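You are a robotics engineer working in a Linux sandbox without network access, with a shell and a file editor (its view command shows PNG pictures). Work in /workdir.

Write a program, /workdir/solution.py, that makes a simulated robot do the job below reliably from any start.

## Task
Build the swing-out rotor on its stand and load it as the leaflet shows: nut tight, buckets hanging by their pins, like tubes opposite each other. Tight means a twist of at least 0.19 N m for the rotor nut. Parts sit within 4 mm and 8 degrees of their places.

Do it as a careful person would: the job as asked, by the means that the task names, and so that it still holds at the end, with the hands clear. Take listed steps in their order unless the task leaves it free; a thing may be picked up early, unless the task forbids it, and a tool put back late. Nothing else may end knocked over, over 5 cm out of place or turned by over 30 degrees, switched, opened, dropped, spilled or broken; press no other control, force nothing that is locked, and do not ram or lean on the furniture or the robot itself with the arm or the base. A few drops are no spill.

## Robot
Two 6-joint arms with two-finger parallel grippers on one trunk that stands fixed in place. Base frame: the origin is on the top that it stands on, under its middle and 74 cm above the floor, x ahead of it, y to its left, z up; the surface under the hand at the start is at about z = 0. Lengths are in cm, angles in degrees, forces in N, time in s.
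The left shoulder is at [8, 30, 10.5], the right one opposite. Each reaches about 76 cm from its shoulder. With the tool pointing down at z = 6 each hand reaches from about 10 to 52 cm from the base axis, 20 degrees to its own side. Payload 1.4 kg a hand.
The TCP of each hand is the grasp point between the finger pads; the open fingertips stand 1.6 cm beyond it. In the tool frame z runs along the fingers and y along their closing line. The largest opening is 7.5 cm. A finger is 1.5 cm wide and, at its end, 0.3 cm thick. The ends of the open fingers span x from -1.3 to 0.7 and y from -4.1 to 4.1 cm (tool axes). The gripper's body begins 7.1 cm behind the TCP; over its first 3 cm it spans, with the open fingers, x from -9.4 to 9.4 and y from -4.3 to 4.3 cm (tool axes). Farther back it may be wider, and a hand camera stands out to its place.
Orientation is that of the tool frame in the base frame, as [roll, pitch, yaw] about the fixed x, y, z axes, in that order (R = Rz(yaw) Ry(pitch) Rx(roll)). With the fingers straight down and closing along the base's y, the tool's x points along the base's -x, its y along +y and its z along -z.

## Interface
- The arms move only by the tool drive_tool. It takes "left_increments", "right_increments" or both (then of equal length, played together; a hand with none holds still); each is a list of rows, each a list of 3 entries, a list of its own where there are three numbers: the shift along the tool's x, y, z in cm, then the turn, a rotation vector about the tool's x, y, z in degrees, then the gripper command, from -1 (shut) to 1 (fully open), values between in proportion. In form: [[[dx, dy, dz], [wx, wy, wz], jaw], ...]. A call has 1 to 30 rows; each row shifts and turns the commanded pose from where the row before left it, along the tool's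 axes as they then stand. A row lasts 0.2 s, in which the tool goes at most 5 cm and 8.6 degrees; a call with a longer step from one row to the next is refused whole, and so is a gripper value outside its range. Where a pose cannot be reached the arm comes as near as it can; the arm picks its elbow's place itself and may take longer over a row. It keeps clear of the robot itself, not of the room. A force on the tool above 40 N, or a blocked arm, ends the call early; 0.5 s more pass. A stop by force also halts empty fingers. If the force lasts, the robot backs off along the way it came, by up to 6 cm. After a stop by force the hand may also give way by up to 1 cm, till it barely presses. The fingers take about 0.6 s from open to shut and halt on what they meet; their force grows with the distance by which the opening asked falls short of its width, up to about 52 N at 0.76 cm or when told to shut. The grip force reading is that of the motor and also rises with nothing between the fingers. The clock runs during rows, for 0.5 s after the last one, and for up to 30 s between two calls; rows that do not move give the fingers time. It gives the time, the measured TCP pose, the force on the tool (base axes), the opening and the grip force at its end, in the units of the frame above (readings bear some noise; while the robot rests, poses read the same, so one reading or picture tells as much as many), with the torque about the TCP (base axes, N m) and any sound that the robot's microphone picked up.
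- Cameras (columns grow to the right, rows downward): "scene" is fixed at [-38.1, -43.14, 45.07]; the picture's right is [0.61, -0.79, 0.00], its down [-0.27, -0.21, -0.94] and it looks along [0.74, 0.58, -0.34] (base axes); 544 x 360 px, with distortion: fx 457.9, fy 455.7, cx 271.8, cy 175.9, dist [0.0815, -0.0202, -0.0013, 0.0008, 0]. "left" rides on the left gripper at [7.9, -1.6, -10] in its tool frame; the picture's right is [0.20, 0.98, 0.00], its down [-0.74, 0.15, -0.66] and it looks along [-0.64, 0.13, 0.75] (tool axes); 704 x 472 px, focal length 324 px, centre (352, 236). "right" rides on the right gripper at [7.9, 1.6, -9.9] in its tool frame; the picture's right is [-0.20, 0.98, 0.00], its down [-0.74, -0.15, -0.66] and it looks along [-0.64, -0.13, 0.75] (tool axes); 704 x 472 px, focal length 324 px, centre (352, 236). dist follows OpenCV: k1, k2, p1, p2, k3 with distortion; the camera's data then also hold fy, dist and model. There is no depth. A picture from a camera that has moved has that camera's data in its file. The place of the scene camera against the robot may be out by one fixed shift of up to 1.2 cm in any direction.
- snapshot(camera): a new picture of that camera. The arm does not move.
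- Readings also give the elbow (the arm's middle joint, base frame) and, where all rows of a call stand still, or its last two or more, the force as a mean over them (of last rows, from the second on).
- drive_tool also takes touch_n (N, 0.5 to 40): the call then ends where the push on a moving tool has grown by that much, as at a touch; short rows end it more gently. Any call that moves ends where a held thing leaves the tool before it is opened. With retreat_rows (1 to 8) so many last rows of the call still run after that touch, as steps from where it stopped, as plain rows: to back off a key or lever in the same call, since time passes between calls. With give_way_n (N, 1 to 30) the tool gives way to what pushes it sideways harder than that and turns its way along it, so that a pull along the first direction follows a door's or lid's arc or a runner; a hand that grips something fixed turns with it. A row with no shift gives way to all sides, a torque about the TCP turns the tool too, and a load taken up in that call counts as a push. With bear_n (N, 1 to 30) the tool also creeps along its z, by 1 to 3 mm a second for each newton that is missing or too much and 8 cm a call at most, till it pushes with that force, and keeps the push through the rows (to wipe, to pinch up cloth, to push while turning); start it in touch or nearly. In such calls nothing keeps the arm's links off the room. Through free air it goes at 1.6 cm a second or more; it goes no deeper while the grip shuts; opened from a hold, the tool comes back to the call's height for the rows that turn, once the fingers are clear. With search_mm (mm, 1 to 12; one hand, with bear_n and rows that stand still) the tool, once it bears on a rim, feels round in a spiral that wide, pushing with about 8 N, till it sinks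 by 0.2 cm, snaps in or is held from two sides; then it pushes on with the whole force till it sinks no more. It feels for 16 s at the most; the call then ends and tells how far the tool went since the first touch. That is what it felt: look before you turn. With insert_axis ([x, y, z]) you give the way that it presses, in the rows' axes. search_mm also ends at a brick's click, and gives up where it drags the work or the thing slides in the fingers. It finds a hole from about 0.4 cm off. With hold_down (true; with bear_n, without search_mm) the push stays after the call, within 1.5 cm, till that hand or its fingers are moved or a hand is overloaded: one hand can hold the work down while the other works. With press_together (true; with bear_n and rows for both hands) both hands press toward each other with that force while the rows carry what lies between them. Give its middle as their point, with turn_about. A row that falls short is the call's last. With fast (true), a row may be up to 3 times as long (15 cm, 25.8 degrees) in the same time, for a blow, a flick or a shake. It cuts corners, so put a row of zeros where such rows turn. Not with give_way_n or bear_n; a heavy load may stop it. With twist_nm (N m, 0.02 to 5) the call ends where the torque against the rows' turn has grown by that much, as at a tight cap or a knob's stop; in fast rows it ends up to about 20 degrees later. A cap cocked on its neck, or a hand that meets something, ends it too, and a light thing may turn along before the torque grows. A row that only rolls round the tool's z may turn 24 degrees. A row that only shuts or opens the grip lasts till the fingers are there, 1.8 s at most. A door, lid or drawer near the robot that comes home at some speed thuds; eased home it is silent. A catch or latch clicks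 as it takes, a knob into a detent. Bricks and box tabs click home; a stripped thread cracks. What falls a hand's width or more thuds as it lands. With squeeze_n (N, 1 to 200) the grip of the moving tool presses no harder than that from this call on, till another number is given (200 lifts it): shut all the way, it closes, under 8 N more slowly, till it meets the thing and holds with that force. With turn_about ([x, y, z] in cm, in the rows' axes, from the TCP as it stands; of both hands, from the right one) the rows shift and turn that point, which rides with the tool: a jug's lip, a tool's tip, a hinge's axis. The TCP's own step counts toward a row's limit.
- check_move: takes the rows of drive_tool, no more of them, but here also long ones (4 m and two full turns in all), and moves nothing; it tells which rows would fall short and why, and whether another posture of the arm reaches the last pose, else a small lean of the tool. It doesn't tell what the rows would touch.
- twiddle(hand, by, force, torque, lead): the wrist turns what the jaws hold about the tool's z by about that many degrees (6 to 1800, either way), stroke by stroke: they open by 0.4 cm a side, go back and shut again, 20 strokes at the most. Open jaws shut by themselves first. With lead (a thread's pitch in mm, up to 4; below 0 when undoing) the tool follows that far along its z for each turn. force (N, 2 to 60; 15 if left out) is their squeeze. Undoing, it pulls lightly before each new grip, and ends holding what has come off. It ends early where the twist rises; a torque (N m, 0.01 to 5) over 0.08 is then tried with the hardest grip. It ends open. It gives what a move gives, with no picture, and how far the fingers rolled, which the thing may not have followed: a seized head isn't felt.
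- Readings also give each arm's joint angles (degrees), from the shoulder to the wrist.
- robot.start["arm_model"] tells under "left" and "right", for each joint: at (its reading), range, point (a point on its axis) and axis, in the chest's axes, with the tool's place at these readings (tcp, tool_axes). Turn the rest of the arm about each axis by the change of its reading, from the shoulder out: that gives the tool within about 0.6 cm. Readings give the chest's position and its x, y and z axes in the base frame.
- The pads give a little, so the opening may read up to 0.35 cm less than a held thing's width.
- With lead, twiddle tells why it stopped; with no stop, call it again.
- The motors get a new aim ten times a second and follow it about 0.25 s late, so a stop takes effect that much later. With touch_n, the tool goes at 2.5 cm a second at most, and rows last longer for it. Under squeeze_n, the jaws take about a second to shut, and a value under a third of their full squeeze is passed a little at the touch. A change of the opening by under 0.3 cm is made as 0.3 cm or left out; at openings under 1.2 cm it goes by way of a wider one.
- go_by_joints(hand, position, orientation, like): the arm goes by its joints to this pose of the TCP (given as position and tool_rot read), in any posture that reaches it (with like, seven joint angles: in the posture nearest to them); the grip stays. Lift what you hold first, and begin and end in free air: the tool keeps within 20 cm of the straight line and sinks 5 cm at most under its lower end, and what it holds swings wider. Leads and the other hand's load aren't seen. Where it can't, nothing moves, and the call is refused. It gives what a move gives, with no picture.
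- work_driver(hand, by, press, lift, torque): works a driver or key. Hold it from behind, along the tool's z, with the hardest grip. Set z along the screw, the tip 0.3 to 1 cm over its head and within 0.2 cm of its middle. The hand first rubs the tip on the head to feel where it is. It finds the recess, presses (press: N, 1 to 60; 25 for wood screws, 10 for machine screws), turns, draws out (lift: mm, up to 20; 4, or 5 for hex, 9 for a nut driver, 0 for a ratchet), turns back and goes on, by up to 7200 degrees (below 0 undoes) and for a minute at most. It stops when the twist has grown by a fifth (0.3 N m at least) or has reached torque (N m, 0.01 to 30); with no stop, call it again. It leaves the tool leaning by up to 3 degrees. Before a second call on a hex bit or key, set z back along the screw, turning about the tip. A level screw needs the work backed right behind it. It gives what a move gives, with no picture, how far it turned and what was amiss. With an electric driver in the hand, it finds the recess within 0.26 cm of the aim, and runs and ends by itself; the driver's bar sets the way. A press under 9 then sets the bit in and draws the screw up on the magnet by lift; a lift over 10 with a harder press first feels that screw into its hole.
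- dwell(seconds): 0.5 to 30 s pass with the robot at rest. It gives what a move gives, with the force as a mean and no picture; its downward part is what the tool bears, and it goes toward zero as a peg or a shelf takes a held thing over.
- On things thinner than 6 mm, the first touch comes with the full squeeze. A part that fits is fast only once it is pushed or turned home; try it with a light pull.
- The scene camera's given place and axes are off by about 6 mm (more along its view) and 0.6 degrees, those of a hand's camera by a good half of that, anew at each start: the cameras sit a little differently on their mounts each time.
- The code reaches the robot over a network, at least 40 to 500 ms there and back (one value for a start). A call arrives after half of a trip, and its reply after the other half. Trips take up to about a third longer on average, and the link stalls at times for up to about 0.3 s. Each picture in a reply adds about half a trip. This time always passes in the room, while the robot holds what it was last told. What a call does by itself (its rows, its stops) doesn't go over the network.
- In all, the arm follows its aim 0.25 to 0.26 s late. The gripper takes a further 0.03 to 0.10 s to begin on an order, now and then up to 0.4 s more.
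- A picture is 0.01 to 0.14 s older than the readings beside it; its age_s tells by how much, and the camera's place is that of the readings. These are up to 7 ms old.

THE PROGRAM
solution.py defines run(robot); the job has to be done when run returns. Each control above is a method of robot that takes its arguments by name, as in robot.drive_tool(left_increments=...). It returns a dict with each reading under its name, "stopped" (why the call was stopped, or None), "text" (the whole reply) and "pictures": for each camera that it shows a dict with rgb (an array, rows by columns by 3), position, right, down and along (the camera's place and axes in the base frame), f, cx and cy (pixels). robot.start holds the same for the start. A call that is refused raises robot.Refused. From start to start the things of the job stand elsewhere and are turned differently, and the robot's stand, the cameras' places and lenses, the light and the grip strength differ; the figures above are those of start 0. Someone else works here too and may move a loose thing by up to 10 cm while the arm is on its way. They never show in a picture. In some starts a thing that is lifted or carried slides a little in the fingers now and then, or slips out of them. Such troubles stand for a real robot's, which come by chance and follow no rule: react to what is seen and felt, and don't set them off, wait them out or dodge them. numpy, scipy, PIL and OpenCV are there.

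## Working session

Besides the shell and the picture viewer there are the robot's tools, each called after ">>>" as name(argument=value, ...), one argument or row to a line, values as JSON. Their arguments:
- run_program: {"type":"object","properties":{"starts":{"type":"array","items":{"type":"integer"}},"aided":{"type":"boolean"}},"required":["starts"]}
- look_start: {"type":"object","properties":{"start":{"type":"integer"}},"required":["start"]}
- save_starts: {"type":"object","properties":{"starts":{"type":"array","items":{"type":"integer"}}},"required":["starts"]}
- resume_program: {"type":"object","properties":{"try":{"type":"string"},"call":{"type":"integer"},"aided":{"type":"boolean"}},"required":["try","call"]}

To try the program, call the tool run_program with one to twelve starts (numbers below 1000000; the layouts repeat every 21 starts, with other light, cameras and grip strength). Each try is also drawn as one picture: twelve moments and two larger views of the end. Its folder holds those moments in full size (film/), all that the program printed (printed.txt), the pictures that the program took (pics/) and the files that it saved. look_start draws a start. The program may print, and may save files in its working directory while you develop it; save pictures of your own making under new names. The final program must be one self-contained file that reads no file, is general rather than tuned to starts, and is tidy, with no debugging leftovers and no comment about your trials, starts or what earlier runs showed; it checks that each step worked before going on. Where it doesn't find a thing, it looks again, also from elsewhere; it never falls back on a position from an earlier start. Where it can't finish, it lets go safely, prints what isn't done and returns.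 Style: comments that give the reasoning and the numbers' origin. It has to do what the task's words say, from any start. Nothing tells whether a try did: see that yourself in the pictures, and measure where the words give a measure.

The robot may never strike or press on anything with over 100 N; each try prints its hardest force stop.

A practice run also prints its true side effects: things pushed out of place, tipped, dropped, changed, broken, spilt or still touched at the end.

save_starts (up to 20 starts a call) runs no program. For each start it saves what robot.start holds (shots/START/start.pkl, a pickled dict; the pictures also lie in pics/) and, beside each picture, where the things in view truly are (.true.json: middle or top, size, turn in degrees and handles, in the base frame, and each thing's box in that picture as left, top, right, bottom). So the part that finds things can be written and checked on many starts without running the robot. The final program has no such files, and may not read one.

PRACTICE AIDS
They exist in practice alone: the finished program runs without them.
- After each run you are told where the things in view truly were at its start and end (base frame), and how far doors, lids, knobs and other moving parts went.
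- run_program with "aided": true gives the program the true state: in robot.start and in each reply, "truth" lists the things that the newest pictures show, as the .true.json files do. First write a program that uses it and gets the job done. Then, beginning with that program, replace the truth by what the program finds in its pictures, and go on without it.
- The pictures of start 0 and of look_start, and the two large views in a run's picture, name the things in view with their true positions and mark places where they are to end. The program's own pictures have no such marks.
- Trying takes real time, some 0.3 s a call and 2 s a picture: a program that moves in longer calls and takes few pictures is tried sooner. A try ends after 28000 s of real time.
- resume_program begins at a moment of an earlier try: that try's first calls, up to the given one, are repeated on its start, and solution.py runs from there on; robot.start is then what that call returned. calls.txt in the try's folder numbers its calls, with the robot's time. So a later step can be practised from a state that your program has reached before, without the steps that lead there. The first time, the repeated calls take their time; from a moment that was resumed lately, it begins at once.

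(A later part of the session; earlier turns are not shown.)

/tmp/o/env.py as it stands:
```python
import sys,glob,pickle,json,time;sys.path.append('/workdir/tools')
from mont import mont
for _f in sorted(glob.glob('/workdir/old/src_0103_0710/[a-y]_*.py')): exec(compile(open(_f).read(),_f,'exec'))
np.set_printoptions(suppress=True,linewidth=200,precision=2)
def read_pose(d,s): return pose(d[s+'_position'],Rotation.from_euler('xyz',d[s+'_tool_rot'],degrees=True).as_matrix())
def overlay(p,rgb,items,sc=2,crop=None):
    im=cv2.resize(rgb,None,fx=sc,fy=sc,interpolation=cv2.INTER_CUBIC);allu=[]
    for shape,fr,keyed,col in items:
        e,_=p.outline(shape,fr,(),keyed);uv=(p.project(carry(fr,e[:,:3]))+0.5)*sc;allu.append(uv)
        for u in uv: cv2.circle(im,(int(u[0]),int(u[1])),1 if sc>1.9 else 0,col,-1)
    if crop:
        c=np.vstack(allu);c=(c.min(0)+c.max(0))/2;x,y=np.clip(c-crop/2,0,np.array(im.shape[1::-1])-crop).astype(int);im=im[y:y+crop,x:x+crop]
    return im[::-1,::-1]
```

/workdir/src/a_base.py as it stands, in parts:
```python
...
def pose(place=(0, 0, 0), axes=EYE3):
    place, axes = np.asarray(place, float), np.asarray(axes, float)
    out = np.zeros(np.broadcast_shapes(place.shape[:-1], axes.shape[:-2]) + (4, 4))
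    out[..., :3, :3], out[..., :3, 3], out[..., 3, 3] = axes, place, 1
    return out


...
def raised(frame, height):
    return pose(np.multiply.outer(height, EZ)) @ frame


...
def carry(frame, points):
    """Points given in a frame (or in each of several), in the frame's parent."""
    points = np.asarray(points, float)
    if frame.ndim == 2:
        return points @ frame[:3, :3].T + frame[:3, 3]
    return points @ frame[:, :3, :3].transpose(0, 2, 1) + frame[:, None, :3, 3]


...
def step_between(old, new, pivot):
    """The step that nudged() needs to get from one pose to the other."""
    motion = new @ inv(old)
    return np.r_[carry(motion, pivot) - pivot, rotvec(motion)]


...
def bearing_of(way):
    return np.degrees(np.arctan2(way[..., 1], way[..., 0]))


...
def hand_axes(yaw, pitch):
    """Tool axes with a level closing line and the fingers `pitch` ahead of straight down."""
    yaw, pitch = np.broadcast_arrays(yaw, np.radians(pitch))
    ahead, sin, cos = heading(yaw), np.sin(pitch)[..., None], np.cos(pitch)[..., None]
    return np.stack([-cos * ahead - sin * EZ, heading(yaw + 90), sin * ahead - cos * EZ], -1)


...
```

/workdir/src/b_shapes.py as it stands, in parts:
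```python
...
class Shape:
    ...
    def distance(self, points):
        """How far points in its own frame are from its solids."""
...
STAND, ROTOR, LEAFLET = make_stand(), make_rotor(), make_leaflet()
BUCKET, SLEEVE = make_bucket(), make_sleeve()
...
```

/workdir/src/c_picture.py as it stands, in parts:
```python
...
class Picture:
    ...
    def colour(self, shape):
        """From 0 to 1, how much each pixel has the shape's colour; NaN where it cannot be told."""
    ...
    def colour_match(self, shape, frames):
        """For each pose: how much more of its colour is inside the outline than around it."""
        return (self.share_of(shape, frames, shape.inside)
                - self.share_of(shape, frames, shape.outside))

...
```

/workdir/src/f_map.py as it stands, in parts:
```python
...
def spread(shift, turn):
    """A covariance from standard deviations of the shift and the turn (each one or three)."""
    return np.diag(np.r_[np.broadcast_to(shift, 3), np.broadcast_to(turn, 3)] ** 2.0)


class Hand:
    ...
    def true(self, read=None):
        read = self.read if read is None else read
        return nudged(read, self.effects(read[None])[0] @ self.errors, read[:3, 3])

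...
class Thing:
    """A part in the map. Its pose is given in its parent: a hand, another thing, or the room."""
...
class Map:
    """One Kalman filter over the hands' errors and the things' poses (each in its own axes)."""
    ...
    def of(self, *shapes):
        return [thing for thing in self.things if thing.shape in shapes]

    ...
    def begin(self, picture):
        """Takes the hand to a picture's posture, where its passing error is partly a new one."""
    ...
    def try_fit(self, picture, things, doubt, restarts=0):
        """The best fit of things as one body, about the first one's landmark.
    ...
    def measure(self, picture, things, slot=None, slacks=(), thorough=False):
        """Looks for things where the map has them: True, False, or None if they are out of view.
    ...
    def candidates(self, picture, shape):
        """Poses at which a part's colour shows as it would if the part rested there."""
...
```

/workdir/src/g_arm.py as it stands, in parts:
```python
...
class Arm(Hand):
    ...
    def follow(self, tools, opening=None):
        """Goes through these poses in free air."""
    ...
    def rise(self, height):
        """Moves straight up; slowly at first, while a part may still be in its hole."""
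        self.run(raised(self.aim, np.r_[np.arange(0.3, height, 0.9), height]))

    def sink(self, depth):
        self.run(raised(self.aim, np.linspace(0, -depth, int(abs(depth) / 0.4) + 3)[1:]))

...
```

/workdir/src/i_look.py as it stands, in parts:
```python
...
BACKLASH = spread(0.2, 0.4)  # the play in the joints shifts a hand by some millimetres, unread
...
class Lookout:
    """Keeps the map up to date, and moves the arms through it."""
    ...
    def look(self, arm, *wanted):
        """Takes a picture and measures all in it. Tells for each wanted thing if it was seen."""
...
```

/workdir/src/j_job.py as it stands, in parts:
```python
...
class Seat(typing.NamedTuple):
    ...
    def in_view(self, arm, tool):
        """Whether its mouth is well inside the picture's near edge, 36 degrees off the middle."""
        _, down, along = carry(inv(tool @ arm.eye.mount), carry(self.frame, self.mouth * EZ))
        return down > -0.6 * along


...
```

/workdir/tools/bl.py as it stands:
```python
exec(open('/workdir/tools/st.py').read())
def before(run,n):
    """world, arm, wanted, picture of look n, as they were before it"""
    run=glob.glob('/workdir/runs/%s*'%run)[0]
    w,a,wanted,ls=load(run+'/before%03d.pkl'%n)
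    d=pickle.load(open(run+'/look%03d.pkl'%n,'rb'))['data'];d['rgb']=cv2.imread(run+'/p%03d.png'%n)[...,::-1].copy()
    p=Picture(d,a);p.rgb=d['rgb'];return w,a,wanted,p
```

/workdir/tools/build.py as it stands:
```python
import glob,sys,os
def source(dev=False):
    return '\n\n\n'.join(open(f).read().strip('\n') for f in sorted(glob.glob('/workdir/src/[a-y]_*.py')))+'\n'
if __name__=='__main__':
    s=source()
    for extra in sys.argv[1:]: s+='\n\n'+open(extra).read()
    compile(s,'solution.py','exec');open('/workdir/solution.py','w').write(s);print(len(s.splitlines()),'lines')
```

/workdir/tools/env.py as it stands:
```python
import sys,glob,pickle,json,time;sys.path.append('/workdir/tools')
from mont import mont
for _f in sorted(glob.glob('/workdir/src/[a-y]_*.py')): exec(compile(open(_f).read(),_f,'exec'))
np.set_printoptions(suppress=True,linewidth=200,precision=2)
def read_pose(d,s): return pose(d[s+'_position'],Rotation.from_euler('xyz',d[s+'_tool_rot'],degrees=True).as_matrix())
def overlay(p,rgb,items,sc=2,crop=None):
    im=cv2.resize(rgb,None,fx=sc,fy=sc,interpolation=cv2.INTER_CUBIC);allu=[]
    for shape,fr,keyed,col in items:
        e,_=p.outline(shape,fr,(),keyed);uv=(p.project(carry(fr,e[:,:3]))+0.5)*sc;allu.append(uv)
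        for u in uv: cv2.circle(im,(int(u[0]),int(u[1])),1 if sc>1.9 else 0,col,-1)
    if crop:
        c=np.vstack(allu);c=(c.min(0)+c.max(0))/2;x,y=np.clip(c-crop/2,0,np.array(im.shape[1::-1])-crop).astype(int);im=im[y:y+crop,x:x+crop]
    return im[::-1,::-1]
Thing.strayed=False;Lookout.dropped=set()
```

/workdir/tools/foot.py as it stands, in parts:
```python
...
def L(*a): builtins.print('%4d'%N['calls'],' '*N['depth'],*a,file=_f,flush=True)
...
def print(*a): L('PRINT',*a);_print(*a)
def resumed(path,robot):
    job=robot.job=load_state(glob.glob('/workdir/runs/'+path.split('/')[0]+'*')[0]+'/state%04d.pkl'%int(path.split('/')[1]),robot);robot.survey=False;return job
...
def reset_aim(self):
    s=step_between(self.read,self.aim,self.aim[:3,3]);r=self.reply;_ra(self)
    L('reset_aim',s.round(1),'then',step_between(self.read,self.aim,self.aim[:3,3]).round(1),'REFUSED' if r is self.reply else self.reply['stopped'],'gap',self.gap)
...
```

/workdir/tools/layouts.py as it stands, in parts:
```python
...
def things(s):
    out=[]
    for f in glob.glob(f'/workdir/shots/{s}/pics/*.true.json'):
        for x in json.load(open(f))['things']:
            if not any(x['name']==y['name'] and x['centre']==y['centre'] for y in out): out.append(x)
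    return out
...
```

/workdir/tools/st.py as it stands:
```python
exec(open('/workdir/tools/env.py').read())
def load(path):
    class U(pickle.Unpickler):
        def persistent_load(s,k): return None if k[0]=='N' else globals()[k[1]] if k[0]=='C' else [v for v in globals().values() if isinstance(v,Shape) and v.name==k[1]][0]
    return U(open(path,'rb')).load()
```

```bash
cd /workdir && cat > /tmp/exp.py <<'X'
def main(robot):
    job=resumed('044_start218/206',robot);a=job.arms[0]
    def show(w): L(w,a.reply['time_s'],a.read[:3,3].round(2),step_between(a.read,a.aim,a.aim[:3,3]).round(2),a.gap,a.reply['left_contact_force'])
    b=job.arms[1];b.reset_aim();a.reset_aim()
    t=pose((27,33,2.4),hand_axes(0.,10.));a.follow([raised(t,13),raised(t,5),t]);a.sink(2.2);show('pressed');a.reset_aim();show('reset');a.rise(5);show('rose');a.follow([pose((10,15,3))@a.true()]);show('moved')
X
python3 tools/build.py tools/foot.py /tmp/exp.py
```

```text
2767 lines
```

>>> resume_program(
  try="044_start218",
  call=206,
)

```text
start 218: the program ran to its end; ended at 475 s after 7 calls; force stops 0; side effects: ro nut is still touched; picture: runs/047_start218/film.png
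truly, at the start (base frame, cm): rotor stand middle [39.4, 22.1, 6.3], turned -140.0 degrees; collar middle [22.1, 15.6, 0.6], turned 163.0 degrees; rotor middle [46.8, 39.1, 1.3], turned -145.0 degrees; thick washer middle [42.2, -17.7, 0.4], turned -105.0 degrees; swing bucket middle [40.2, 62.9, 4.0], turned 57.0 degrees; tube sleeve middle [36.5, 5.9, 4.3], turned 54.0 degrees; yellow tube middle [32.2, -1.1, 6.6], turned -131.0 degrees; tube sleeve middle [8.1, -8.5, 4.3], turned -101.0 degrees; red tube middle [23.7, -11.1, 6.6], turned -131.0 degrees; swing bucket middle [70.6, 30.2, 4.0], turned 143.0 degrees; tube sleeve middle [16.7, -1.4, 4.3], turned 23.0 degrees; yellow tube middle [29.4, -4.4, 6.6], turned -131.0 degrees; swing bucket middle [59.5, 21.8, 4.0], turned -64.0 degrees; red tube middle [26.5, -7.7, 6.6], turned -131.0 degrees; rotor nut middle [1.0, 10.3, 0.9], turned 167.0 degrees; tube holder middle [28.0, -6.1, 3.5], turned -131.0 degrees
truly, at the end (base frame, cm): rotor stand middle [39.4, 22.1, 6.3], turned -140.0 degrees; rotor middle [39.4, 22.1, 9.1], turned -138.0 degrees; thick washer middle [39.5, 22.2, 10.8], turned -2.0 degrees; swing bucket middle [40.2, 62.9, 4.0], turned 57.0 degrees; tube sleeve middle [36.5, 5.9, 4.3], turned 54.0 degrees; yellow tube middle [32.2, -1.1, 6.6], turned -131.0 degrees; swing bucket middle [58.2, 54.8, 4.0], turned -131.0 degrees; tube sleeve middle [8.1, -8.5, 4.3], turned -101.0 degrees; red tube middle [23.7, -11.1, 6.6], turned -131.0 degrees; swing bucket middle [70.6, 30.2, 4.0], turned 143.0 degrees; tube sleeve middle [16.7, -1.4, 4.3], turned 23.0 degrees; yellow tube middle [29.4, -4.4, 6.6], turned -131.0 degrees; swing bucket middle [59.5, 21.8, 4.0], turned -64.0 degrees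; red tube middle [26.5, -7.7, 6.6], turned -131.0 degrees; rotor nut middle [36.9, 47.6, 8.5], turned -171.0 degrees
```

```bash
cd /workdir && cut -c1-260 runs/047_start218/dev.txt | head -20;  f(){ grep -v "arrive\|state saved\|search (" runs/044_start$1/dev.txt | grep -B$3 -A$4 -m${5:-1} "PRINT $2" | cut -c1-170; echo ....; }; f 220 "the rotor is not where" 3 16; f 220 "the left arm was stopped: the held" 5 14
```

```text
 207  reset_aim [-0.3 -0.1  0.5 -0.4  0.  -0.8] then [-0.   0.   0.  -0.1  0.1 -0.1] None gap 3.96
 208  reset_aim [ 0.2 -0.2  0.   0.1  0.5  0.4] then [-0.   0.1 -0.   0.  -0.   0. ] None gap 3.12
 210  pressed 470.4 [27.55 32.9   1.65] [-0.24 -0.06 -1.49 -0.38  0.34 -0.06] 3.1 [-0.7, 0.1, 16.9]
 211  reset_aim [-0.2 -0.1 -1.5 -0.4  0.3 -0.1] then [ 0.  -0.  -0.1 -0.1  0.   0.2] None gap 3.1
 211  reset 471.2 [27.55 32.91  1.71] [ 0.   -0.01 -0.06 -0.1   0.01  0.19] 3.1 [-0.6, -0.7, 1.3]
 212  rose 473.4 [27.31 32.87  6.1 ] [ 0.23  0.03  0.55  0.01 -0.91  0.11] 3.1 [0.0, -0.1, -1.6]
 213  moved 475.2 [36.83 47.57  9.18] [ 0.18  0.17 -0.12 -0.32  0.25 -0.18] 3.1 [-3.4, -2.2, -1.4]
 213  cpu 0 pics 0
  93   look#35 l T rot q0.88 s0.87 x27 | *rot q0.88 s0.87 x2
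  95   look#36 l F G4 q0.26 s0.63 x3 | rot q0.08 s0.87 x27 -rotor[30.  24.9  0.3] +rotor[25.2 28.4  0. ]
  95  pick L rotor[30.  24.9  0.3] (33,4) !! the rotor is not where it was
  95  PRINT the rotor is not where it was
  97  recover ->  
  99   look#37 l T sta q0.81 s0.51 x21 | *buc q0.86 s0.72 x1 | *yel q0.90 s0.84 x1
 103   look#38 r T sta q0.88 s0.45 x4 | rot q0.13 s1.00 x5
 103  inspect stand[30.8  2.7  0. ] 2 -> ((),()) 
 103  plan rotor[25.3 28.4  0. ] seat(stand [30.8  2.7  7.8]) -> (5.93,L,(35,4),seat(stand [30.8  2.7  7.8])) 
 107   look#39 l F G5 q0.40 s0.65 x8 | rot q0.12 s0.89 x25 -rotor[25.3 28.4  0. ] +rotor[21.9 30.4  0. ]
 107  pick L rotor[25.3 28.4  0. ] (35,4) !! the rotor is not where it was
 107  PRINT the rotor is not where it was
 109  recover ->  
 111   look#40 l T sta q0.79 s0.52 x7
 115   look#41 r T sta q0.89 s0.47 x13
 115  inspect stand[30.8  2.7  0. ] 2 -> ((),()) 
 115  plan rotor[21.9 30.4  0. ] seat(stand [30.8  2.7  7.8]) -> (5.67,L,(1,4),seat(stand [30.8  2.7  7.8])) 
 119   look#42 l T rot q0.90 s0.91 x7
 121   look#43 l T rot q0.90 s0.84 x7
 125   look#44 l T rot q0.87 s0.81 x6
....
 198   look#65 l T nut q0.89 s1.00 x2
 200   look#66 l T nut q0.93 s1.00 x10
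 201   shut gap 3.13
 201   PRINT rig: lets go of nut at [ 21.7 -10.9   3.7]
 202  pick L nut[22.8 -9.7  1.1] (25,4) !! the left arm was stopped: the held thing left the tool
 202  PRINT the left arm was stopped: the held thing left the tool
 204  recover ->  
 206     look#67 l TT *rot q0.80 s0.71 x13 | sta q0.71 s0.16 x7 | nut q0.53 s0.55 x14 | *nut q0.94 s0.69 x10
 206    sight ->  rel [-0.34 -1.14  0.06] tilt 1.0 twist -0.0 F [2.4, -3.6, 0.8]
 208     look#68 l TT sta q0.76 s0.18 x1 | nut q0.97 s0.67 x24 | *nut q0.98 s0.67 x0
 208    sight ->  rel [-0.05 -0.07  1.1 ] tilt 2.5 twist -0.0 F [-1.9, 0.9, -1.9]
 208   bring -> seat(stand [30.8  2.7 12.1]) posture [-48.  36.  16.   2.  12.]
 212    look#69 l TT *rot q0.76 s0.66 x13 | sta q0.83 s0.20 x37 | nut q0.96 s0.69 x0 | *was q0.91 s0.47 x11 | *yel q0.90 s0.84 x1
 212   sight ->  rel [0.09 0.06 0.69] tilt 0.2 twist 0.0 F [1.9, -1.9, 1.7]
 217    look#70 l TT sta q0.82 s0.20 x10 | nut q0.98 s0.68 x1
 217   sight ->  rel [ 0.04 -0.    1.17] tilt 0.5 twist 0.0 F [2.1, -1.6, 1.0]
 218   lower -> True rel [ 0.04  0.01 -0.04] tilt 0.4 twist 0.0 F [2.4, -3.6, 4.3]
 219   lower -> True rel [ 0.04  0.01 -0.04] tilt 0.4 twist 0.0 F [3.3, -3.6, 3.2]
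 220   look#71 l TT sta q0.73 s0.21 x0 | nut q0.94 s0.69 x7
 220  insert -> seat(stand [30.8  2.7 12.1])  2.8s
....
```

```bash
cd /workdir && f(){ grep -v "arrive\|state saved\|search (\|wiggle" runs/044_start$1/dev.txt | grep -B$3 -A$4 -m${5:-1} "PRINT $2" | cut -c1-150; echo ....; }; f 220 "the sleeve does not go" 26 3; grep -n "PRINT" runs/044_start220/dev.txt | tail -7
```

```text
 781    look#181 r TTTT sle q0.86 s0.76 x1 | buc q0.84 s0.43 x6
 781   sight ->  rel [0.03 0.04 7.73] tilt 0.5 twist 0.0 F [1.2, 0.1, 2.5]
 786    look#182 r TTTT sle q0.86 s0.75 x0 | buc q0.88 s0.45 x5
 786   sight ->  rel [-0.03  0.03  7.34] tilt 0.2 twist 0.0 F [1.1, 2.2, 1.4]
 793   lower -> False rel [0.19 0.6  7.01] tilt 3.1 twist -0.0 F [-0.1, -1.2, 2.1]
 795    look#183 r TTTT *G10 q0.69 s0.27 x2 | sle q0.85 s0.75 x11 | buc q0.88 s0.44 x24 | *buc q0.88 s0.44 x7
 795   sight ->  rel [-0.05  0.25  7.05] tilt 2.2 twist 0.0 F [-1.5, -4.0, -1.7]
 798    look#184 r TTTT sle q0.87 s0.75 x2 | buc q0.89 s0.44 x16
 798   sight ->  rel [-0.18  0.03  7.39] tilt 0.3 twist 0.0 F [1.5, 2.4, 2.2]
 803    look#185 r TTTT sle q0.86 s0.75 x0 | buc q0.87 s0.44 x5
 803   sight ->  rel [-0.06 -0.07  7.68] tilt 0.3 twist 0.0 F [0.8, 2.4, 1.1]
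 809   lower -> False rel [0.26 0.25 7.05] tilt 3.1 twist -0.0 F [-0.6, -0.8, 2.0]
 811    look#186 r TTTT *rot q0.82 s0.35 x4 | sle q0.86 s0.75 x42 | *sle q0.87 s0.75 x0 | buc q0.92 s0.43 x26 | *buc q0.92 s0.43 x3
 811   sight ->  rel [ 0.12 -0.02  7.09] tilt 0.5 twist -0.0 F [-0.5, -3.6, -2.1]
 815    look#187 r TTTT sle q0.87 s0.75 x0 | buc q0.84 s0.42 x11
 815   sight ->  rel [-0.03 -0.05  7.52] tilt 0.2 twist 0.0 F [1.1, 2.3, 0.5]
 820    look#188 r TTTT sle q0.88 s0.75 x0 | buc q0.87 s0.42 x3
 820   sight ->  rel [-0.13  0.01  7.53] tilt 0.1 twist 0.0 F [1.7, 2.2, 1.7]
 825    look#189 r TTTT sle q0.88 s0.75 x0 | buc q0.85 s0.42 x4
 825   sight ->  rel [-0.07  0.11  7.43] tilt 0.2 twist 0.0 F [1.0, 0.2, 0.9]
 830    look#190 r TTTT sle q0.87 s0.75 x0 | buc q0.87 s0.43 x3
 830   sight ->  rel [-0.08  0.13  7.41] tilt 0.2 twist -0.0 F [-0.1, 2.4, -0.2]
 834   lower -> False rel [0.31 0.34 7.2 ] tilt 2.5 twist 0.0 F [-0.6, -1.2, 0.9]
 836    look#191 r TTTT sle q0.81 s0.75 x28 | *sle q0.89 s0.73 x1 | buc q0.90 s0.42 x5
 836   sight ->  rel [ 0.03 -0.12  7.32] tilt 2.5 twist 0.0 F [-1.3, -1.9, -2.2]
 836  insert R seat(bucket [25.9  6.9  3.6]) !! the sleeve does not go into its place
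 836  PRINT the sleeve does not go into its place
 838  recover ->  
 840     look#192 r TTTT sle q0.93 s0.74 x0 | buc q0.78 s0.37 x6
 840    sight ->  rel [-0.02 -0.12  9.24] tilt 1.2 twist 0.0 F [-0.1, 0.3, 1.3]
....
235: 434  PRINT the left arm was stopped: out of reach
506: 749   PRINT rig: lets go of sleeve at [ 55.3 -37.5  10.6]
508: 750  PRINT the sleeve has slipped out of the fingers
575: 836  PRINT the sleeve does not go into its place
620: 899  PRINT the sleeve does not go into its place
716:1005  PRINT the sleeve is not where it was
801:1100  PRINT The rotor is built and loaded.
```

```bash
cd /workdir && sed -n 506,720p runs/044_start220/dev.txt | grep "pick\|plan\|lower\|shut\|let_go\|bring\|PRINT" | cut -c1-150; python3 tools/show.py 044_start220 182 183 190 191 -s 2 -c 520 -w 2
```

```text
 749   PRINT rig: lets go of sleeve at [ 55.3 -37.5  10.6]
 750  pick R sleeve[ 56.2 -37.6   2.1] (1,7) !! the sleeve has slipped out of the fingers
 750  PRINT the sleeve has slipped out of the fingers
 754  plan sleeve[ 56.5 -37.6   0. ] seat(bucket [25.3  6.3  3.6]) -> (4.10,R,(0,7),seat(bucket [25.3  6.3  3.6])) 
 767   shut gap 3.52
 768  pick R sleeve[ 56.  -37.6   2.2] (0,7) -> True gap 3.52 posture [-9. 50. 11.  5. 29.] 2.2s
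 773   bring -> seat(bucket [25.6  6.4  3.6]) posture [62. 41. 21.  5. 35.] 2.4s
 793   lower -> False rel [0.19 0.6  7.01] tilt 3.1 twist -0.0 F [-0.1, -1.2, 2.1]
 809   lower -> False rel [0.26 0.25 7.05] tilt 3.1 twist -0.0 F [-0.6, -0.8, 2.0]
 834   lower -> False rel [0.31 0.34 7.2 ] tilt 2.5 twist 0.0 F [-0.6, -1.2, 0.9]
 836  PRINT the sleeve does not go into its place
 840   bring -> seat(bucket [26.   6.9  3.6]) posture [61. 41. 21.  0. 37.]
 846   lower -> True rel [ 0.02 -0.07  6.4 ] tilt 0.2 twist -0.0 F [0.0, 0.2, 0.6]
 857   lower -> False rel [0.04 0.08 0.84] tilt 1.9 twist -0.0 F [-2.4, -4.0, 4.8]
 866   lower -> True rel [0.03 0.03 6.47] tilt 0.3 twist -0.0 F [0.3, 0.3, 0.1]
 877   lower -> False rel [-0.09  0.2   0.82] tilt 2.5 twist -0.0 F [-2.4, -3.8, 5.3]
 897   lower -> False rel [0.13 0.46 6.99] tilt 1.9 twist 0.0 F [-3.0, -4.6, -0.3]
 899  PRINT the sleeve does not go into its place
 905   bring -> seat(table [ 56.5 -37.6   0. ]) posture [-8. 50. 10. -2. 43.]
 911  let_go R seat(table [ 56.5 -37.6   0. ]) ->  
 911  plan sleeve[ 57.1 -37.7   0. ] seat(bucket [25.9  6.8  3.6]) -> (2.62,R,(3,7),seat(bucket [25.9  6.8  3.6])) 
 923   shut gap 3.45
 924  pick R sleeve[ 57.  -37.7   2.1] (3,7) -> True gap 3.45 posture [-9. 51. 11. 29. 30.]
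 927   bring -> seat(bucket [25.9  7.   3.6]) posture [61. 41. 21.  0. 29.]
 947   lower -> True rel [-0.11 -0.19  6.53] tilt 0.3 twist 0.0 F [0.8, 0.7, 0.3]
 952   lower -> True rel [-0.08 -0.19  0.19] tilt 0.1 twist 0.0 F [1.2, 2.6, 2.5]
 956  let_go R seat(bucket [26.   7.   3.6]) ->  
 956  plan yellow tube[ 50.6 -11.6   0.6] seat(sleeve [35.7 -1.4  4.3]) -> (-0.23,R,(9,7),seat(sleeve [35.7 -1.4  4.3])) 
 967   shut gap 2.14
 968  pick R yellow tube[ 50.4 -11.5   8. ] (9,7) -> True gap 2.14 posture [23. 48. 20. -1. 30.]
 974   bring -> seat(sleeve [35.8 -1.4  4.3]) posture [44. 41. 24.  2. 29.] 2.1s
 979   lower -> True rel [ 0.03 -0.16  7.31] tilt 0.4 twist -0.0 F [1.7, 2.4, 2.2]
 981   lower -> True rel [ 0.11 -0.13  6.04] tilt 0.3 twist 0.0 F [2.3, 3.0, 2.8]
 987   lower -> True rel [ 0.11 -0.13  0.19] tilt 0.2 twist -0.0 F [1.7, 3.0, 2.0]
 991  let_go R seat(sleeve [35.8 -1.4  4.3]) ->  
 991  plan red tube[ 48.  -20.1   0.7] seat(sleeve [26.7 -2.4  4.4]) -> (3.46,R,(3,7),seat(sleeve [26.7 -2.4  4.4])) 
1002   shut gap 2.12
1003  pick R red tube[ 48.1 -20.    8.9] (3,7) -> True gap 2.12 posture [13. 43. 21. 38. 31.]
1005   bring R seat(sleeve [26.9 -3.   4.3]) !! the sleeve is not where it was
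1005  PRINT the sleeve is not where it was
```

View /workdir/pics/show.png

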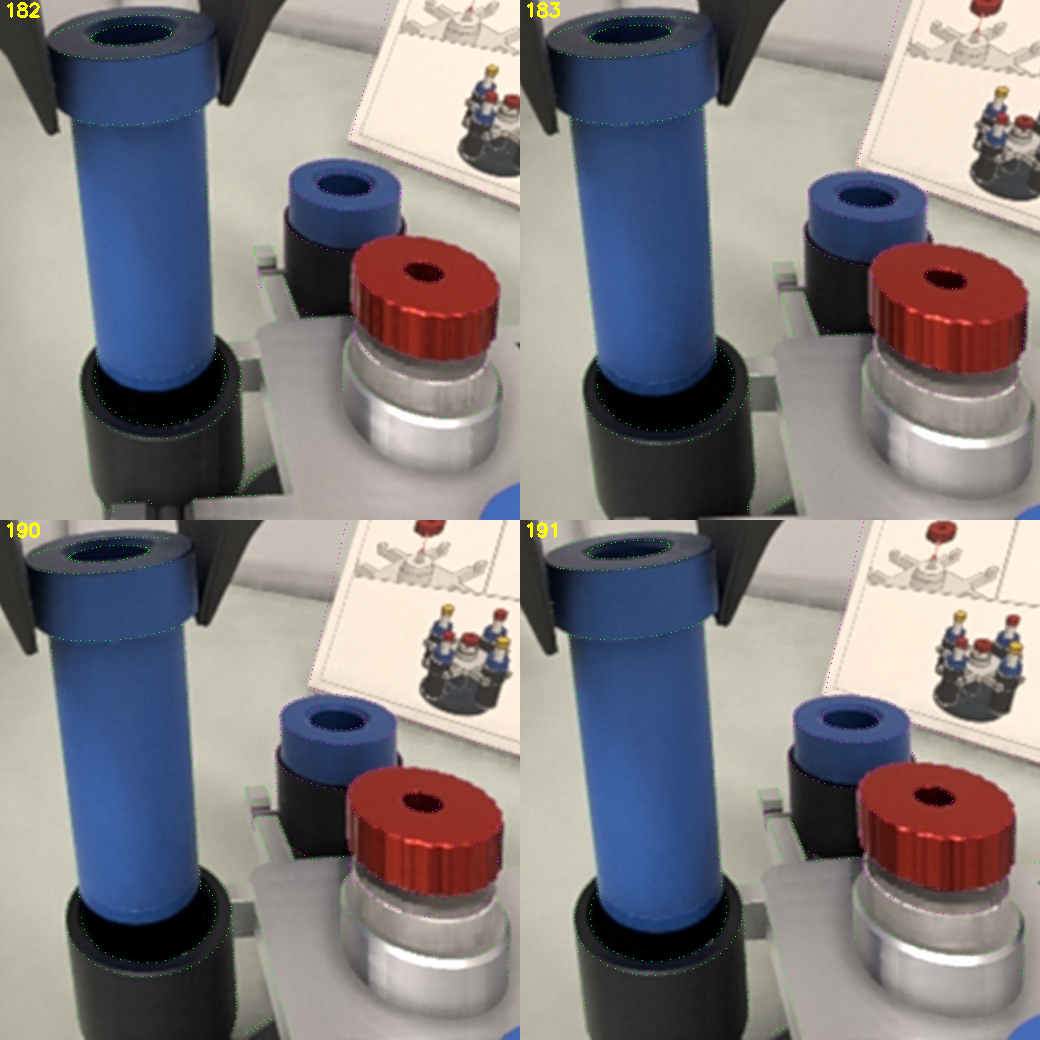

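```bash
cd /workdir && sed -n 709,722p runs/044_start220/dev.txt | cut -c1-170; sed -n 228,236p runs/044_start220/dev.txt | cut -c1-250; grep -n "PRINT\|+sleeve\|-sleeve" runs/044_start219/dev.txt | sed -n 7,24p | cut -c1-200
```

```text
1001   look#232 r T red q0.91 s0.65 x5
1002   shut gap 2.12
1003  pick R red tube[ 48.1 -20.    8.9] (3,7) -> True gap 2.12 posture [13. 43. 21. 38. 31.]
1005     look#233 r T??F? rot q0.43 s0.52 x13 | red q0.67 s1.26 x6 | sle q0.66 s0.47 x31 | *sle q0.82 s0.50 x14
1005    sight R seat(sleeve [26.9 -3.   4.3]) !! the sleeve is not where it was
1005   bring R seat(sleeve [26.9 -3.   4.3]) !! the sleeve is not where it was
1005  insert R seat(sleeve [26.9 -3.   4.3]) !! the sleeve is not where it was
1005  PRINT the sleeve is not where it was
1007  recover ->  
1007  === state saved
1007  search (stand) -> True 
1009     look#234 r TT?TT *G14 q0.69 s0.40 x2 | red q0.63 s1.25 x3 | sle q0.89 s0.36 x2 | *sle q0.86 s0.58 x9
1009    sight ->  rel [-1.66 -3.31  9.52] tilt 0.2 twist 0.0 F [1.6, 1.2, 0.5]
1011     look#235 r TT?TT red q0.73 s1.26 x1 | sle q0.88 s0.45 x1
 398   nut_height L nut[30.6  2.7 11.5] -> 0.21 
 399   arrive z11.5 [-0.1  1.  -0.4] rot 0.3
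 417    look#93 l TT sta q0.66 s0.30 x1 | nut q0.96 s1.00 x1
 417   nut_height L nut[30.6  2.7 11.5] -> 0.16 
 418   arrive z11.5 [ 0.7 -0.9  2.3] rot 0.4
 434   STOP out of reach [0.01, -0.03, 0.02] [0.3, -0.3, -0.1] gap 4.67 ["left hand out of reach, approached as far as the arm can: row 1 (row 1: the arm can't take that pose from this posture; short by 0.0 cm and 3.0 degrees)"]
 434  tighten !! the left arm was stopped: out of reach
 434  PRINT the left arm was stopped: out of reach
 436  recover ->  
434: 660    PRINT rig: lets go of sleeve at [14.8 12.7 12. ]
437: 661  PRINT the sleeve has slipped out of the fingers
441: 665   look#151 l   +sleeve[14.  12.6  1.5]
464: 684   look#158 l ? *G8 q0.63 s0.06 x13 +sleeve[24.7  3.1  1.4]
529: 753    PRINT rig: lets go of sleeve at [40.4 27.  20.2]
533: 754  PRINT the sleeve has slipped out of the fingers
549: 789   look#190 r   +sleeve[48.4 17.3  1.5]
552: 792   look#191 l F *buc q0.58 s0.58 x10 | sle q0.09 s0.94 x1 -sleeve[48.5 17.3  1.5]
554: 792  PRINT the sleeve is not where it was
583: 853     look#212 r T sle q0.82 s0.76 x6 | *sle q0.85 s0.75 x0 +sleeve[20.2  2.5 -0. ]
628: 904   look#224 l F G6 q0.46 s0.60 x1 | sle q0.00 s1.00 x0 -sleeve[19.8  1.9  0. ]
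630: 904  PRINT the sleeve is not where it was
739:1106  PRINT no sleeve can be found
743:1108  PRINT no sleeve can be found
747:1110  PRINT no sleeve can be found
751:1112  PRINT no sleeve can be found
755:1114  PRINT no sleeve can be found
759:1116  PRINT no sleeve can be found
```

```bash
cd /workdir && sed -n 533,553p runs/044_start219/dev.txt | cut -c1-120;  python3 tools/show.py 044_start219 178 179 190 191 -s 1 -w 2
```

```text
 754  PRINT the sleeve has slipped out of the fingers
 756  recover ->  
 756  === state saved
 756  search (stand) -> True 
 758   look#178 l  *rot q0.88 s0.54 x4
 760   look#179 l  
 762   look#180 l  
 764   look#181 l  
 766   look#182 l  
 768   look#183 l  *buc q0.73 s0.89 x18
 771   look#184 r  
 774   look#185 l  
 777   look#186 r  
 780   look#187 l  
 782   look#188 l  
 785   look#189 l  
 789   look#190 r   +sleeve[48.4 17.3  1.5]
 789  search (sleeve) -> True  7.6s
 789  plan sleeve[48.4 17.3  1.5] seat(bucket [41.7 11.3  3.6]) -> (-32.46,L,(1,6),seat(bucket [41.7 11.3  3.6])) 
 792   look#191 l F *buc q0.58 s0.58 x10 | sle q0.09 s0.94 x1 -sleeve[48.5 17.3  1.5]
 792  pick L sleeve[48.5 17.3  1.5] (1,6) !! the sleeve is not where it was
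```

View /workdir/pics/show.png

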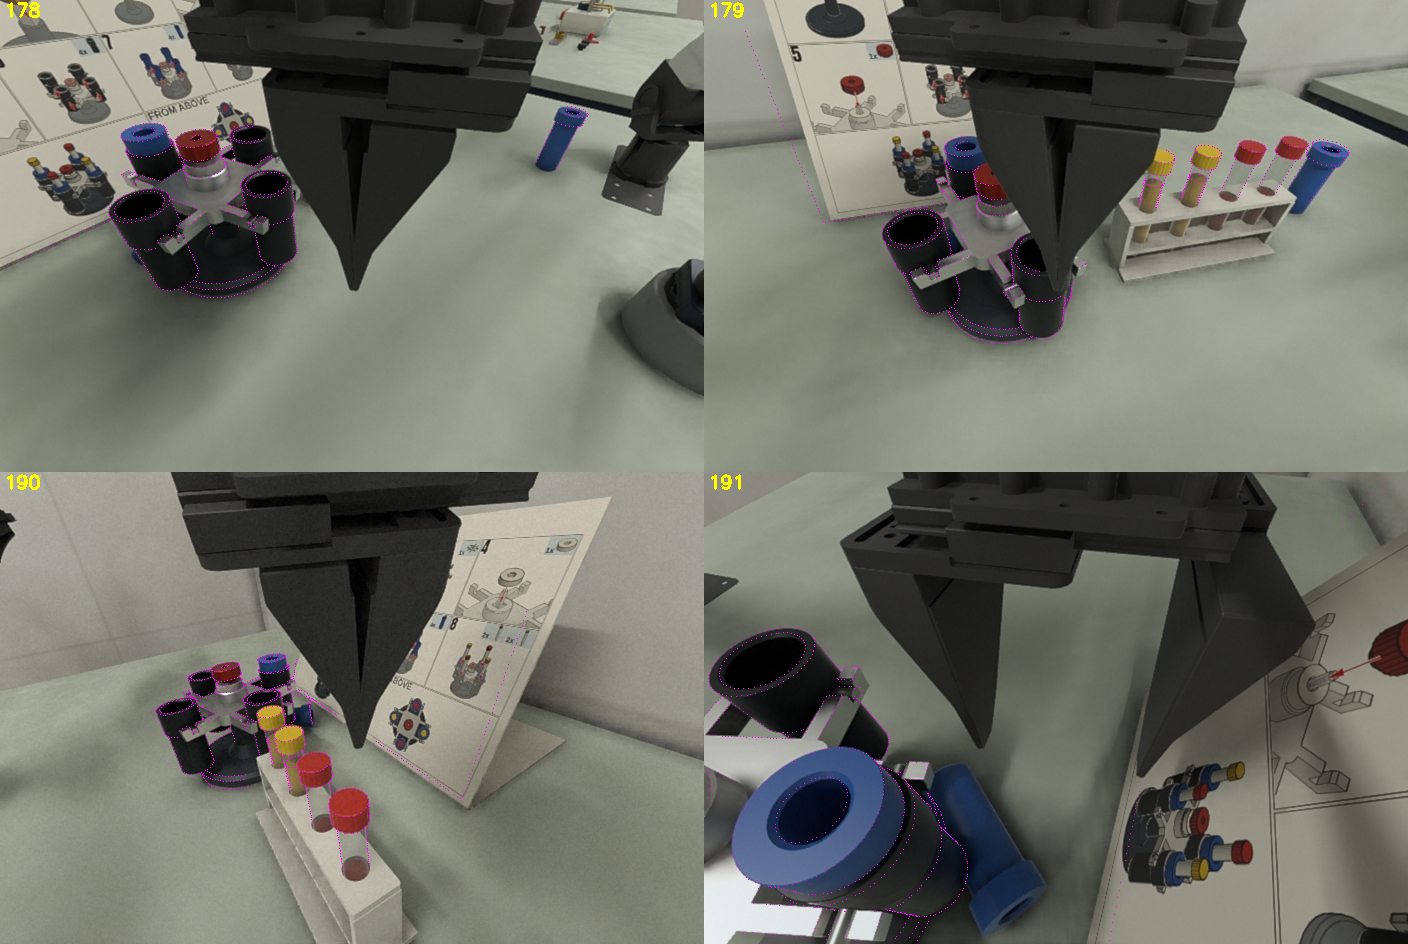

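```bash
cd /workdir && sed -n 74,100p src/b_shapes.py; cat > /tmp/t7.py <<'X'
exec(open('/workdir/tools/bl.py').read())
w,a,wanted,p=before('044_start219',191);w.begin(p);w.things.remove(wanted[0])
for t in w.in_view(p,45):
    if t.shape is not LEAFLET: w.measure(p,[t],a.rest,[BACKLASH])
for fr in w.candidates(p,SLEEVE.fallen):
    pv=carry(fr,SLEEVE.landmark);f=w.try_fit(p,[Thing(SLEEVE,fr,None)],spread((.6,.6,.05),(.2,.2,7)),4)
    print(carry(fr,SLEEVE.middle).round(1),round(bearing_of(fr[:3,2])),p.colour_match(SLEEVE.fallen,fr[None]),f and (f.quality,f.share,f.surprise))
c=p.colour(SLEEVE.fallen);cv2.imwrite('/workdir/pics/show.png',(np.nan_to_num(c,nan=.5)*255)[::-1,::-1].astype(np.uint8))
X
python3 /tmp/t7.py
```

```text
        """Points that show its colour and points that do not, for a view along its own x."""
        sides = [(0, s * (r + 0.55), z) for s in (1, -1)
                 for r, z in np.linspace((foot, bottom), (head, self.height), 5)]
        self.inside = np.vstack([ring(r, z, 8) for r, z in inside])
        self.outside = np.r_[sides, ring(head + 0.7, self.height, 5, -75, 150),
                             ring(foot + 0.7, bottom, 5, 105, 150)]
        return self

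    def topples(self, foot, head, inside, colour=None):
        """Tells how it looks when it lies on two rims, each given as (radius, height)."""
        incline = (head[0] - foot[0]) / (head[1] - foot[1])
        fallen = self.fallen = Shape(self.name, 0, self.radius, self.height, colour or self.colour)
        fallen.probes(inside, foot[0], head[0])
        fallen.outside = np.r_[fallen.outside[:10], np.outer((-2.5, self.height + 2.5), EZ)]
        fallen.axes = unit(ring(1, incline, 36))
        fallen.level = foot[0] + incline * (self.height / 2 - foot[1])
        return self

    def edges(self, eye):
        """The fixed edges, and the outlines of the round walls as seen from the eye."""
        found = [self.fixed]
        for radii, heights, frame, keyed in self.walls:
            x, y, z = carry(inv(frame), eye)
            at_eye = radii[0] + (z - heights[0]) * (radii[1] - radii[0]) / (heights[1] - heights[0])
            if math.hypot(x, y) > abs(at_eye):
                graze = math.acos(at_eye / math.hypot(x, y))
                for side in heading(np.degrees(math.atan2(y, x) + np.r_[graze, -graze])):
[47.  21.8  1.7] -35 [0.91] (np.float64(0.8288590604026845), 0.9018691588785047, np.float64(16.28691093260693))
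[47.  21.8  1.7] 145 [0.75] (np.float64(0.5480225988700564), 0.6211180124223602, np.float64(4.813679279045841))
[50.5 18.2  1.7] -55 [0.75] (np.float64(0.35294117647058826), 0.26424870466321243, np.float64(0.5595547581788608))
[50.5 18.2  1.7] 125 [0.56] (np.float64(0.3177083333333333), 0.630057803468208, np.float64(1.0679442183219883))
[48.8 20.   1.7] -45 [0.78] (np.float64(0.7912457912457912), 0.8873239436619719, np.float64(23.952406999907254))
[48.8 20.   1.7] 135 [0.8] (np.float64(0.2688679245283019), 0.7, np.float64(0.552730507817933))
[45.3 23.2  1.7] -35 [0.57] (np.float64(0.3253012048192771), 0.7860696517412935, np.float64(2.993840104719952))
[45.3 23.2  1.7] 145 [0.37] (np.float64(0.4069264069264069), 0.83125, np.float64(6.870093571192181))
[45.  25.   1.7] 105 [0.63] (np.float64(0.14545454545454545), 0.6052631578947368, np.float64(1.6359476687807986))
[45.  25.   1.7] -75 [0.42] (np.float64(0.205607476635514), 0.34946236559139787, np.float64(13.371764478313137))
```

View /workdir/pics/show.png

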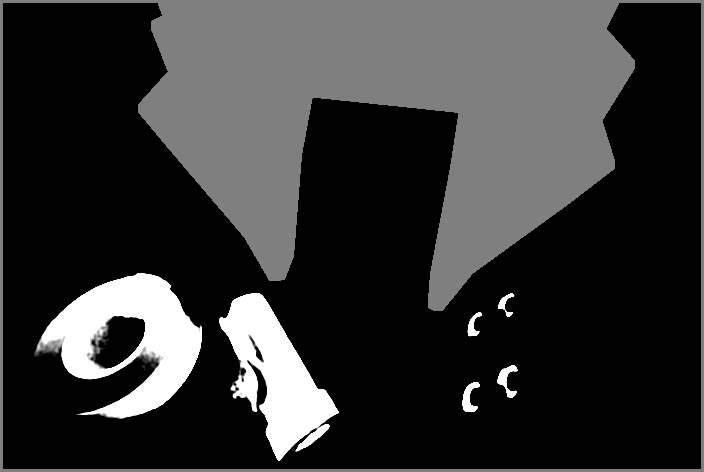

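```bash
cd /workdir && cat > /tmp/t7.py <<'X'
exec(open('/workdir/tools/bl.py').read())
for seed in range(5):
    w,a,wanted,p=before('044_start219',191);w.random=np.random.default_rng(seed)
    J=Lookout.__new__(Lookout);J.world=w;J.last_seen={};J.snapshot=lambda arm:p;J.dropped={SLEEVE}
    _t=Map.taken
    def taken(s,shape,spots,merit=1.0):
        r=_t(s,shape,spots,merit)
        if len(spots)==5: print('  taken',r,spots[2],s.of(STAND)[0].distance(spots))
        return r
    Map.taken=taken
    b=set(w.things);J.look(a,*wanted);print([(t.shape.name,carry(t.frame,t.shape.middle)) for t in set(w.things)-b]);Map.taken=_t
X
python3 /tmp/t7.py
```

```text
[]
  taken [ True False False False False] [47.61 21.32  2.04] [1.42 1.6  2.15 2.98 4.04]
[]
[]
[]
  taken [ True False False False False] [47.54 21.27  1.85] [1.28 1.49 2.06 2.92 4.  ]
[]
```

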